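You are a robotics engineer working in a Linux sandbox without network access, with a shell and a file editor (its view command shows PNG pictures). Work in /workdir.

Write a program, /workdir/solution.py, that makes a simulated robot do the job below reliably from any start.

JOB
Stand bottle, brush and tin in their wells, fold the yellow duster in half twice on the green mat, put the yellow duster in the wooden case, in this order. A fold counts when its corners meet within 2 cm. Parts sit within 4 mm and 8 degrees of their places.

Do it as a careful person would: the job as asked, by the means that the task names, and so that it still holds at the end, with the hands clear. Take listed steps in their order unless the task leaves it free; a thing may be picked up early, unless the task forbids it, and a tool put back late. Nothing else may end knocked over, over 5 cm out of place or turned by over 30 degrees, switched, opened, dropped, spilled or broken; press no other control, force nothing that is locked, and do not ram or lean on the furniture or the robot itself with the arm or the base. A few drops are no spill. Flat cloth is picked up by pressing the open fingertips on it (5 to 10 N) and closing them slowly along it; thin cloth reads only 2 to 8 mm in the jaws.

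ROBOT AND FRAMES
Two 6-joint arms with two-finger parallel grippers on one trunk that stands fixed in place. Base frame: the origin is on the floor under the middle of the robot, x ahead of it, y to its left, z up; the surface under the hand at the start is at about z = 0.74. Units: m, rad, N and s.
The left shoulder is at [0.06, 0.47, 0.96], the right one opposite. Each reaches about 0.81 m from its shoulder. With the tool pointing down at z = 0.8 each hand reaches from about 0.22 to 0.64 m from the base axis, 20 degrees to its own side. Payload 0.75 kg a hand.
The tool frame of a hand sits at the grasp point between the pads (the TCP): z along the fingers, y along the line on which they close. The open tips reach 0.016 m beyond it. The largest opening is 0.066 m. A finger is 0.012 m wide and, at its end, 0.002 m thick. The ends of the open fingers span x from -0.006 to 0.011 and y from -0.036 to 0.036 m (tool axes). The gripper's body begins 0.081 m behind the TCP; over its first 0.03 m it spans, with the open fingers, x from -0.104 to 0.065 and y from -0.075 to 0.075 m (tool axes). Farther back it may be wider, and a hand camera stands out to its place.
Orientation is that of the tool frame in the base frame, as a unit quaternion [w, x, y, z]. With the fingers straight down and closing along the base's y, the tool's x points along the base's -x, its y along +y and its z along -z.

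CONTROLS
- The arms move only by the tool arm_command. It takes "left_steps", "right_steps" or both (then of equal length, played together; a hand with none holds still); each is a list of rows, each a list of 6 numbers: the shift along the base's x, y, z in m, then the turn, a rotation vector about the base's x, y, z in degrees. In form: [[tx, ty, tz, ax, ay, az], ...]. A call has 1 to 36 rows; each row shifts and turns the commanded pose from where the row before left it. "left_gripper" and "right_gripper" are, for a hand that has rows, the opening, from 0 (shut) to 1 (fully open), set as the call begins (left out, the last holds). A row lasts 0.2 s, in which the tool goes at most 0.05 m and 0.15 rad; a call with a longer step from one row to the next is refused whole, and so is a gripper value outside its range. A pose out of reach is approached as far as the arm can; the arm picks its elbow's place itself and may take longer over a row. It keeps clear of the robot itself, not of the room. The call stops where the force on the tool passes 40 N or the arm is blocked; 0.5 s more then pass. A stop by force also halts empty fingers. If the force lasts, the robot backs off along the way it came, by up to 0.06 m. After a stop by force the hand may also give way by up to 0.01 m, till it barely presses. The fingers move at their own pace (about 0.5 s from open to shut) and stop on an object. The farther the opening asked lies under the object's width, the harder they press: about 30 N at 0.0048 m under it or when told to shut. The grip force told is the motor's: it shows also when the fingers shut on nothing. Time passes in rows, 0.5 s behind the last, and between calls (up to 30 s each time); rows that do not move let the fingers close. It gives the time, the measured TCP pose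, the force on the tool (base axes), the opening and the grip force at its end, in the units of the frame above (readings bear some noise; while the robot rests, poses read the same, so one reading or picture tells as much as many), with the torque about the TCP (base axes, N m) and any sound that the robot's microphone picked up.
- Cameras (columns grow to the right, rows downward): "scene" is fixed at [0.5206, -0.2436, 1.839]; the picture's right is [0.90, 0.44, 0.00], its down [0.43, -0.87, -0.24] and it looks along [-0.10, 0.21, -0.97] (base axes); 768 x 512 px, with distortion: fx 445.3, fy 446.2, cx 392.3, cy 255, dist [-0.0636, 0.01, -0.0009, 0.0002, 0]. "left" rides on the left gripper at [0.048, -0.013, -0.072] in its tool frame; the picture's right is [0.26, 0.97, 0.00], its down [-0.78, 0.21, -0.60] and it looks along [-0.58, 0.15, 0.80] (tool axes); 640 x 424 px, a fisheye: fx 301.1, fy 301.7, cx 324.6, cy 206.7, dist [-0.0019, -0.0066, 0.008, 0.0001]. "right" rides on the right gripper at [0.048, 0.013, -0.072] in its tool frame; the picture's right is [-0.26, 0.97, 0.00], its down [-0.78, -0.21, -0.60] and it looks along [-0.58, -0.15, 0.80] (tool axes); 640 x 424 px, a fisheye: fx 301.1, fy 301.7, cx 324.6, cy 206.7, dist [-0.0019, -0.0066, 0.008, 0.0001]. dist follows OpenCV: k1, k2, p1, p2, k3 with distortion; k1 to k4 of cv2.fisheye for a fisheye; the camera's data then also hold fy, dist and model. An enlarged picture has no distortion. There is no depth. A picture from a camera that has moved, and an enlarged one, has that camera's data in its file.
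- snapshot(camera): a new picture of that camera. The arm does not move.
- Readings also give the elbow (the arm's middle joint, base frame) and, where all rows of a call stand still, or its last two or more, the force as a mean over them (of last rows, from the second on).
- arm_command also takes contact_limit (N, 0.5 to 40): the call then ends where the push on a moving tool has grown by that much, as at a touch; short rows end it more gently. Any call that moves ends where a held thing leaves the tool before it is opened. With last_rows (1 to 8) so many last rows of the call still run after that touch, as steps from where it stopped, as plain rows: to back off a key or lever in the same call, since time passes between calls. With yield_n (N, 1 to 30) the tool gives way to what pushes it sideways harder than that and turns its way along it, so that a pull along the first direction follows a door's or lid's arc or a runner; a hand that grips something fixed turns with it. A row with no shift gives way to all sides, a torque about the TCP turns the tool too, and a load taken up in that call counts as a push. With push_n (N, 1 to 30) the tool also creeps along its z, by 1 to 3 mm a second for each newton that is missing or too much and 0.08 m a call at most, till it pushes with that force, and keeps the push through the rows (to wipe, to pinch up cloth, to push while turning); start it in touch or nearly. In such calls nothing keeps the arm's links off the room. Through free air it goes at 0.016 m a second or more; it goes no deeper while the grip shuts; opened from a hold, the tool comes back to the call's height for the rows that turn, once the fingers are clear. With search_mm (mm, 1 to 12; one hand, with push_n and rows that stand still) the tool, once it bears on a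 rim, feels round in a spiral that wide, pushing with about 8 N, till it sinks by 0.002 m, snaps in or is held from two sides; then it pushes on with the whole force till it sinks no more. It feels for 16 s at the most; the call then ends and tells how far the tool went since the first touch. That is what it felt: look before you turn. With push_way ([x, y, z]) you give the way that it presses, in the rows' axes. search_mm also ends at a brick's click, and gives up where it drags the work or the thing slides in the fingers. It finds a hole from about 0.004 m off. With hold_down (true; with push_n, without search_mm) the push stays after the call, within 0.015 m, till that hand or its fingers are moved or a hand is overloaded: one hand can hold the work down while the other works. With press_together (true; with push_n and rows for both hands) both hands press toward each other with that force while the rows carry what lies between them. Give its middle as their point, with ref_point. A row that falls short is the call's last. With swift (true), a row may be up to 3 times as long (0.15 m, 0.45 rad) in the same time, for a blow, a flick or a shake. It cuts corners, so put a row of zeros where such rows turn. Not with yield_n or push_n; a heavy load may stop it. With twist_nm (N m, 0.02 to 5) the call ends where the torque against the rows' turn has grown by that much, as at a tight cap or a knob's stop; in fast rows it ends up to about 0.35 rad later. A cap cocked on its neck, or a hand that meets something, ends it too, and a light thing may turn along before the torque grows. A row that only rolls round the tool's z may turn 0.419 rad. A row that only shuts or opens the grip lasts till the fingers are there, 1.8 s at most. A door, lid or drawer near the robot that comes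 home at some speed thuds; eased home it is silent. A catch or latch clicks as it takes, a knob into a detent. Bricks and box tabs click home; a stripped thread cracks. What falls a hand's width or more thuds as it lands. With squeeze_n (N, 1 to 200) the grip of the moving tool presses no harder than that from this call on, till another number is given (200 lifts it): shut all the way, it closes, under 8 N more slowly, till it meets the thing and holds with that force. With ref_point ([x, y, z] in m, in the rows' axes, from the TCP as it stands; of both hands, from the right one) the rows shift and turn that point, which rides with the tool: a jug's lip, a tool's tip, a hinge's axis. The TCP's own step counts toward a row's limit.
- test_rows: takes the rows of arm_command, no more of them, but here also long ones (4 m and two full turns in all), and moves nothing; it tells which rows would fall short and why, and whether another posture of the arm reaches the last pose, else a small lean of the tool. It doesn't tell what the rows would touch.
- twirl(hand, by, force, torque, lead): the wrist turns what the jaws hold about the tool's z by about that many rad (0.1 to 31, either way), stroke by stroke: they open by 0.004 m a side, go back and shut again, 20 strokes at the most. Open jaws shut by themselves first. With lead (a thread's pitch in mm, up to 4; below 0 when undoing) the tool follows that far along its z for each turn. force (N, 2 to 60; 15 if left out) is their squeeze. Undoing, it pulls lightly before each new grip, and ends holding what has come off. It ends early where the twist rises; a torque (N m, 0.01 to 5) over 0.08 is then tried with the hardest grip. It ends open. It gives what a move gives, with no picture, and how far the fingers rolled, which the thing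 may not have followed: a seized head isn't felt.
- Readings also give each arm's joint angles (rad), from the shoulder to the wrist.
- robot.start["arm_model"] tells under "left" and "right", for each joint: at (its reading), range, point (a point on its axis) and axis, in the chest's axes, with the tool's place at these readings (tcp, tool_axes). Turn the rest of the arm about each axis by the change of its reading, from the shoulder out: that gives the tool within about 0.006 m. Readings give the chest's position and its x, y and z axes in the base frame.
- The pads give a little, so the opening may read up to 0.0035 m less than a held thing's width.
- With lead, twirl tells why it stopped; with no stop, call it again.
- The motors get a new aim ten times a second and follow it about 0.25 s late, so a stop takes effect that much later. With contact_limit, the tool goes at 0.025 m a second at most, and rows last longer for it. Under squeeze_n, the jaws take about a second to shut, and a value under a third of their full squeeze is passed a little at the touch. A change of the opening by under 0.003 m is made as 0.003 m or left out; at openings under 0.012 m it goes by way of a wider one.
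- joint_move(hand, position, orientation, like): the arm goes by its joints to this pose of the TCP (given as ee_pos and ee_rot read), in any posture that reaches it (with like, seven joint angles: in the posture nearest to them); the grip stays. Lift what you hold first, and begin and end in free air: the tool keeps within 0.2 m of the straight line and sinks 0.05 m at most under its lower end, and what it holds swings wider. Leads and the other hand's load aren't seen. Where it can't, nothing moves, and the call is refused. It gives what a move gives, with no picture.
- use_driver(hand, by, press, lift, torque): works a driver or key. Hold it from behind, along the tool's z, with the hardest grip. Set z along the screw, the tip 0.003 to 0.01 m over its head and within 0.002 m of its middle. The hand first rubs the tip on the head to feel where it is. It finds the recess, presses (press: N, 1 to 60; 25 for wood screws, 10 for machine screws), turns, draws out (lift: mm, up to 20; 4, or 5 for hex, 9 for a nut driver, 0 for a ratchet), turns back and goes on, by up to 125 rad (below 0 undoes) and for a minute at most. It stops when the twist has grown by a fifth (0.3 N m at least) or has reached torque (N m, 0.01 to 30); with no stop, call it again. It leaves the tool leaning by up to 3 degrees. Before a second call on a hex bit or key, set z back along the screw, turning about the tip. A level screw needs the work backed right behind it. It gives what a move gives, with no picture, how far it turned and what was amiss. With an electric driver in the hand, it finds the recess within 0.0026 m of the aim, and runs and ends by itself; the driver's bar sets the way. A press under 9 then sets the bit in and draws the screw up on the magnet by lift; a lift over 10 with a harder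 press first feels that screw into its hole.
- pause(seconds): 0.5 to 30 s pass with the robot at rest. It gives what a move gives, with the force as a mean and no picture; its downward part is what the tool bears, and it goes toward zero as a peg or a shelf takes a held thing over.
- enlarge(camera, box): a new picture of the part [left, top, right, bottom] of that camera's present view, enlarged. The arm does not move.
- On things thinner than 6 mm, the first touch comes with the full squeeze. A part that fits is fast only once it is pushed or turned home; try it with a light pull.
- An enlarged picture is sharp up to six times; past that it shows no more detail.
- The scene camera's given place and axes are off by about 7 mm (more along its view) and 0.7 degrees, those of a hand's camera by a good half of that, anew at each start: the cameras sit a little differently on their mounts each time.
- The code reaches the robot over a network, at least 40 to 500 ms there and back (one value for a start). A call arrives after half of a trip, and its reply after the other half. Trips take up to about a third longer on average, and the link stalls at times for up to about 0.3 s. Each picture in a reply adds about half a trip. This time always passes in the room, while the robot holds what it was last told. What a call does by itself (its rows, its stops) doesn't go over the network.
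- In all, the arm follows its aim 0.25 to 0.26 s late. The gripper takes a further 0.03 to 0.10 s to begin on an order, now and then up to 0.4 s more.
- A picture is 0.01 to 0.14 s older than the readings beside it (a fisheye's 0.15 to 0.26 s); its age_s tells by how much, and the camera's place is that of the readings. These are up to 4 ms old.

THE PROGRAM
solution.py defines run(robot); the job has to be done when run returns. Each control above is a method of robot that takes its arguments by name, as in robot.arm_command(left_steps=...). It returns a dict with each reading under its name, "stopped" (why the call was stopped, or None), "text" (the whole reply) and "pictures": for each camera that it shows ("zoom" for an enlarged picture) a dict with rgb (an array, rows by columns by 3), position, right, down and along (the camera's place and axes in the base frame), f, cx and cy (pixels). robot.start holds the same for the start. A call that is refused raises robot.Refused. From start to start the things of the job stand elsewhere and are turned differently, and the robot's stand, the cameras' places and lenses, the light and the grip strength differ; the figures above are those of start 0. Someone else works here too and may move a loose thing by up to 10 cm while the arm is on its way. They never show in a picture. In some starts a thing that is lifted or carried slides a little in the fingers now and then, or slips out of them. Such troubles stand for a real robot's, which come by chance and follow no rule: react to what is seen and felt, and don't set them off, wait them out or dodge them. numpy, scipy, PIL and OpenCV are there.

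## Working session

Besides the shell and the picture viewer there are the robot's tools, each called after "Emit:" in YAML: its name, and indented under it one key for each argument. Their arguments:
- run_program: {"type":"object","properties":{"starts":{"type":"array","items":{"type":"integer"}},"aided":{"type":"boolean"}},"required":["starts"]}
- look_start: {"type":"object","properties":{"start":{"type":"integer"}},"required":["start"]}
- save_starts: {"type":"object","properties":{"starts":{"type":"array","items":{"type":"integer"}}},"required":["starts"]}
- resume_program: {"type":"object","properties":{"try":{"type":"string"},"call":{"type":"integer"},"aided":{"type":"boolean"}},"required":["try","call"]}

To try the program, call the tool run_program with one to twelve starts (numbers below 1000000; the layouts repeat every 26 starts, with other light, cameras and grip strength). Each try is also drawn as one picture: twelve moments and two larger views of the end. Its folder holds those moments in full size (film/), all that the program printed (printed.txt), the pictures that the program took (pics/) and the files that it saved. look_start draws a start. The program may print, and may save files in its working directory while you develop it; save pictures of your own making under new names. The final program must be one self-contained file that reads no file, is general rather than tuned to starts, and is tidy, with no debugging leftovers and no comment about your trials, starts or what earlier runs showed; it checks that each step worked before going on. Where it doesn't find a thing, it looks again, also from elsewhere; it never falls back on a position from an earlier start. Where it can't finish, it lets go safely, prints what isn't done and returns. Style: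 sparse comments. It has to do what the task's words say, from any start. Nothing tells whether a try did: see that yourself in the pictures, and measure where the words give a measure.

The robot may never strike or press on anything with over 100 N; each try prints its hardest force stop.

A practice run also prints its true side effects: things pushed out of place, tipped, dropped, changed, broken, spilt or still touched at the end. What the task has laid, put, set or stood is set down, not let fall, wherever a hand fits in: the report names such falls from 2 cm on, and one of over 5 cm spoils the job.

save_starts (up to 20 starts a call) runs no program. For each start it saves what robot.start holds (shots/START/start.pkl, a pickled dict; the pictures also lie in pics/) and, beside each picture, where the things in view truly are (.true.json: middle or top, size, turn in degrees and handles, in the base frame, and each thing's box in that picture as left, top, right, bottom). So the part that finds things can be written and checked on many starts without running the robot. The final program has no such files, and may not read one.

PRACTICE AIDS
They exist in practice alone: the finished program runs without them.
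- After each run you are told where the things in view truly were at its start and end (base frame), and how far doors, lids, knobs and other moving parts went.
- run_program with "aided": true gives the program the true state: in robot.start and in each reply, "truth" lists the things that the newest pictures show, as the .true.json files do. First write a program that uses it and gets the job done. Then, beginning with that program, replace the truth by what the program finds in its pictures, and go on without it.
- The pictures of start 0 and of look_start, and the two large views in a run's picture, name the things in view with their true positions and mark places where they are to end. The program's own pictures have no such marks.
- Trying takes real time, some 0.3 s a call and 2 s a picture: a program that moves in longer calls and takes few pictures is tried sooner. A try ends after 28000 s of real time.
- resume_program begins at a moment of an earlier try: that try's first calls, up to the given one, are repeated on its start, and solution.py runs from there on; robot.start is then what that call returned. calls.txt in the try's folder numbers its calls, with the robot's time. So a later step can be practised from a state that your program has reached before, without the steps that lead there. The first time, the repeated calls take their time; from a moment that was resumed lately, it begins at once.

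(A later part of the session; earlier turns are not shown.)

```bash
cd /workdir; ls; ls runs | tail -20; cat e11.py; cat cl2.py
```

```text
__pycache__
base.py
cache
cache.sh
cl.py
cl2.py
dev.py
e1.py
e10.py
e11.py
e2.py
e3.py
e4.py
e5.py
e6.py
e7.py
e8.py
e9.py
kin.py
lib0.py
mk.sh
mont.py
pics
runs
shots
solution.py
src
start0
t1.py
t10.py
t11.py
t12.py
t13.py
t14.py
t15.py
t16.py
t17.py
t18.py
t19.py
t2.py
t3.py
t4.py
t5.py
t6.py
t7.py
t8.py
t9.py
v
017_start13
017_start2
017_start22
017_start28
017_start29
017_start3
017_start34
017_start36
017_start39
017_start48
017_start8
018_start10
018_start13
018_start2
018_start22
018_start28
018_start3
018_start34
018_start39
018_start8
def run(robot):
    rig,case=surveyed(robot); L,R=rig.arms
    V=[2,8,10,3,13,22,28,34,36,29,39,48].index(START); depth=[.012,.016,.021][V%3]; f=[3,6][V//6]; print('variant',V,depth,f)
    A,B,C,D=k=Sight(zs(rig,[.5,-.15,TABLE],[.3,.35,0],'start')).quad(); gauge=(k-rig.true).mean(0)*[1,1,0]
    yaw=heading(D-A+C-B); H=Hem(rig,[.2,.2]); mid=H.take([A,B],yaw,depth,f)
    y1=np.radians(40); o=np.array([.41,-.155,TABLE])
    H.fold(mid,yaw,o,y1,.253,lambda k:(k[3],k[2]),gauge,V)
    S=Sight(zs(rig,o+flat(y1)*.06,[.17,.17,0],'FOLD1')); c=S.outline
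    y2=y1-np.pi/2; P,Q=[c[(c@flat(y2+np.radians(a))).argmax()] for a in (135,-135)]
    H=Hem(rig,[.68,.4]); mid=H.take([P,Q],y2,depth,f); H.tilts={L:.65,R:.6}
    o=np.array([.32,-.06,TABLE]); W=2*H.half+2*depth*.707
    def pairs(k):
        b=(k[1]+k[2])/2; return b+Y*W,b
    H.fold(mid,y2,o,0,.289,pairs,gauge,V)
    S=Sight(zs(rig,o+X*.07,[.12,.12,0],'FOLD2')); A,B,C,D=S.quad(); yaw=heading(np.cross(A-B,UP))
    H=Hem(rig,[.65,.6]); mid=H.take([A,B],yaw,depth+.003,f); n=.135; o=np.array([.33,-.04,TABLE])
    H.go([(mid+X*.04+UP*.08,yaw),(mid+X*.08+UP*(n+.04),yaw),(o+X*(n+.02)+UP*(n+.04),0)]); rig.robot.pause(seconds=1); truth(rig,L,'hang')
    H.go([(o+X*(n+.01)+UP*n,0),(o+X*.02+UP*.03,0),(o+UP*.008,0)],.015); truth(rig,L,'down'); H.release(o,0,V)
    zs(rig,o+X*.07,[.12,.12,0],'CASE')
TIP=np.array([0.005,0,0.016])
X,Y=np.eye(3)[:2]
class Sight:
    def __init__(self,pic,hidden=None,z=TABLE+.002,low=(.17,-.6),high=(.8,.4)):
        v=self.view=TopView(pic,low,high,z,.001)
        red,warm,light=sample(tones(cv2.GaussianBlur(pic.rgb,(0,0),1)),v.pixels).transpose(2,0,1)
        known=v.seen if hidden is None else v.seen&(sample(hidden,v.pixels)==0)
        mat=known&(red<-.08)&(warm>0.05)
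        red,warm,light=(t-np.median(t[mat]) for t in (red,warm,light))
        m=(known&(red>.06)&(red+warm+.6*light.clip(0)>.3)&(warm>1.2*red-.2)).astype(np.uint8)
        m=cv2.morphologyEx(m,cv2.MORPH_OPEN,np.ones((3,3)))
        n,lab,st,_=cv2.connectedComponentsWithStats(m)
        score=np.bincount(lab.ravel(),warm.clip(.05,.5).ravel()); score[0]=0
        self.mask=(lab==score.argmax()).astype(np.uint8); self.known=known
        c=max(cv2.findContours(self.mask,cv2.RETR_EXTERNAL,cv2.CHAIN_APPROX_NONE)[0],key=len)[:,0]
        self.sure=cv2.erode(known.astype(np.uint8),np.ones((7,7)))[c[:,1],c[:,0]]>0
        self.outline=np.c_[v.low+c[:,::-1]*v.cell,np.full(len(c),TABLE)]
    def quad(self):
        c=self.outline; yaw=wrap(np.radians(cv2.minAreaRect(c[:,:2].astype(np.float32))[2]),np.pi/2)
        return np.array([c[(c@flat(yaw+np.radians(a))).argmax()] for a in (135,-135,-45,45)])
    def corner(self,p,out,reach=.035):
        d=self.outline-p; k=norm(d)<reach
        if k.sum()<10: return None
        i=np.where(k,d@out,-1).argmax()
        return self.outline[i]+out*.001 if self.sure[i] and norm(d[i])<reach-.003 else None
    def edge(self,p,out,reach=.04):
        d=self.outline-p; s=d@out; t=d@np.cross(UP,out); k=self.sure&(np.abs(t)<.008)&(np.abs(s)<reach)
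        if k.sum()<5: print('edge unseen'); return p
        return p+out*np.median(s[k])
def hand_sight(arm):
    pic=arm.look(); return Sight(pic,finger_mask(pic,arm.width))
def tip_pose(p,yaw,tilt,roll=0):
    R=rot(flat(yaw)*roll)@tool_axes(yaw,tilt); return Pose(p-R@TIP,R)
def reach_pose(arm,p,yaw=None,least=0.0,roll=0):
    if yaw is None: yaw=heading(p-SHOULDER[arm.side])
    for tilt in np.arange(least,0.8,0.03):
        P=tip_pose(p,yaw,tilt,roll)
        if slack(inverse(arm.side,P))>0.08: return P
    print('out of reach',arm.side,p); return P
def roll_for(yaw,out,deg): return -np.sign(np.cross(UP,flat(yaw))@out)*np.radians(deg)
def both(rig,paths,step=.03,**kw):
    n=len(next(iter(paths.values()))); out={a:[] for a in paths}; last={a:a.aim for a in paths}
    for i in range(n):
        gaps={a:last[a].gap(paths[a][i]) for a in paths}
        k=int(max(max(norm(g[:3])/step,norm(g[3:])/.1) for g in gaps.values()))+1
        for a in paths:
            out[a]+=[inverse(a.side,last[a].nudged(gaps[a]*(j+1)/k)) for j in range(k)]; last[a]=paths[a][i]
    s=rig.play(out,**kw)
    if s: print('STOP',s)
    return s
def near(rig,goals,ops):
    for a in goals: a.rebase()
    both(rig,{a:[P+UP*.035,P+UP*.014] for a,P in goals.items()},grips=ops)
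    for a in goals: a.rebase()
    both(rig,{a:[P+UP*.012,P+UP*.005] for a,P in goals.items()},.004)
def press(rig,arms,f=6,**kw): rig.play({a:[a.q]*6 for a in arms},push_n=f,push_way=[0,0,-1],**kw)
def shut(rig,arms,f=6): rig.play({a:[a.q]*8 for a in arms},grips={a:0 for a in arms},push_n=f,push_way=[0,0,-1],squeeze_n=30)
def pinch(rig,goals,ops,f=6):
    near(rig,goals,ops); press(rig,goals,f)
    for a,P in goals.items(): dump('push',a,P)
    shut(rig,goals,f)
    for a,P in goals.items(): dump('shut',a,P)
def report(rig,x,tag):
    t=thing(x,'yellow duster')
    if t:
        k=rig.true=np.array(t['own_corners']); d=norm(k[:,None]-k)*1e3
        print(tag,'w',[a.width for a in rig.arms],(k*1e3).round().astype(int).tolist(),'top',t['top_z'],'open',t.get('lies_open'),'AD %.0f BC %.0f max %.0f'%(d[0,3],d[1,2],d.max()))
def zs(rig,c,r,tag=''):
    x=rig.robot.enlarge(camera='scene',box=rig.overview.box(cube(c,r))); report(rig,x,tag)
    pic=Picture(x['pictures']['zoom']); pic.pose=rig.overview.pose; return pic
def truth(rig,arm,tag): report(rig,rig.robot.snapshot(camera=arm.side),tag)
def aside(rig,*arms):
    rig.travel({a:Pose([.3,a.sign*.5,.98],tool_axes(-a.sign*.3)) for a in arms or rig.arms})
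def drag(rig,arm,k,goal_c,goal_yaw,f):
    A,B,C,D=k; c=k.mean(0); yaw=heading(unit(D-A+C-B)); way=unit(goal_c-c)
    now=Pose(c,rot_z(yaw)); end=Pose(goal_c,rot_z(goal_yaw))
    d=now.inv().R@way; s=1/max(abs(d[0])/.095,abs(d[1])/.105); p=d*s
    h=yaw+wrap(heading(d),np.pi); h=h if abs(h)<np.pi/2 else h-np.pi*np.sign(h)
    h=np.clip(h,-.9,1.2)
    P=reach_pose(arm,now@p,h); Q=reach_pose(arm,end@p,h+goal_yaw-yaw)
    rig.travel({arm:P+UP*.05},grips={arm:.066}); near(rig,{arm:P},{arm:.066}); press(rig,[arm],f); dump('pushd',arm,P)
    lead=unit(Q.p-P.p)*.002*f
    arm.follow([Q+lead],.012,free=False,push_n=f,push_way=[0,0,-1]); dump('dragged',arm,Q)
    arm.follow([arm.pose+UP*.01,arm.pose+UP*.08],.02,free=False); aside(rig,arm)

class Hem:
    def __init__(self,rig,tilts):
        self.rig,self.tilts=rig,dict(zip(rig.arms,tilts))
    def pose(self,a,p,yaw):
        return reach_pose(a,p,yaw-a.sign*np.pi/4,self.tilts[a])
    def take(self,corners,yaw,depth,f=4,gauge=None):
        rig=self.rig; arms=rig.arms; op=2*depth+.02; self.depth=depth
        K=dict(zip(arms,corners)); dg={a:flat(yaw-a.sign*np.pi/4) for a in arms}
        rig.travel({a:self.pose(a,K[a]+dg[a]*depth,yaw)+UP*.045 for a in arms},grips={a:op for a in arms},rest=1)
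        for a in arms:
            k=hand_sight(a).corner(K[a],-dg[a]); print('corner',a.side,k if k is None else k-K[a])
            if k is not None: K[a]=k
        G={a:self.pose(a,K[a]+dg[a]*depth,yaw) for a in arms}
        near(rig,G,{}); press(rig,G,f)
        for a in arms: dump('push',a,G[a])
        truth(rig,rig.left,'pressed'); rig.right.look(); shut(rig,G,f); truth(rig,rig.left,'shut'); rig.right.look()
        for a in arms:
            for n in range(2):
                if a.width<.001:
                    print('retry',a.side); a.follow([G[a]+UP*.03],.01,free=False,grips={a:op+.005}); k=hand_sight(a).corner(K[a],-dg[a])
                    if k is not None: K[a]=k
                    G[a]=self.pose(a,K[a]+dg[a]*(depth+.003),yaw); near(rig,{a:G[a]},{}); press(rig,[a],f+2); shut(rig,[a],f+2)
        L,R=arms; self.half=norm((G[L]@TIP-G[R]@TIP)[:2])/2-.001; mid=(G[L]@TIP+G[R]@TIP)/2
        self.go([(mid+UP*.025,yaw)],.008,False); truth(rig,L,'lifted'); R.look(); return mid
    def at(self,m,yaw): return {a:self.pose(a,m+a.sign*self.half*flat(yaw+np.pi/2),yaw) for a in self.rig.arms}
    def go(self,pts,step=.03,free=True,**kw):
        P=[self.at(*p) for p in pts]
        if free: [a.rebase() for a in self.rig.arms]
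        both(self.rig,{a:[p[a] for p in P] for a in self.rig.arms},step,**kw)
    def fold(self,mid,yaw0,o,yaw,length,pairs,gauge,V):
        rig=self.rig; L,R=rig.arms; u=flat(yaw); i=self.depth*.707; n=length-i
        self.go([(mid+flat(yaw0)*n*.3+UP*n*.6,yaw0),((mid+o)/2+flat(yaw0)*n*.25+UP*(n+.02),(yaw0+yaw)/2),(o-u*.03+UP*(n+.02),yaw)]); rig.robot.pause(seconds=1); truth(rig,L,'hang')
        self.go([(o-u*.015+UP*n,yaw),(o+u*n*.6+UP*n*.42,yaw)],.02); zs(rig,o+u*.06,[.2,.2,.05],'draped')
        def goal():
            a,b=pairs(rig.true+gauge); a,b=at_height(a,TABLE),at_height(b,TABLE); y=heading(np.cross(a-b,UP)); return (a+b)/2+flat(y)*i,y
        m,y=goal(); u=flat(y)
        self.go([(m+u*length*.4+UP*n*.42,y),(m+u*.035+UP*.045,y)],.015); truth(rig,L,'over'); R.look(); m,y=goal()
        self.go([(m+UP*.02,y),(m+UP*.007,y)],.008); truth(rig,L,'down'); R.look()
        self.release(m,y,V)
    def release(self,m,y,V):
        rig=self.rig; op=2*self.depth+.008
        rig.play({a:[a.q]*4 for a in rig.arms},grips={a:op for a in rig.arms}); truth(rig,rig.left,'opened')
        self.go([(m-flat(y)*.01+UP*.06,y)],.012); aside(rig)
```

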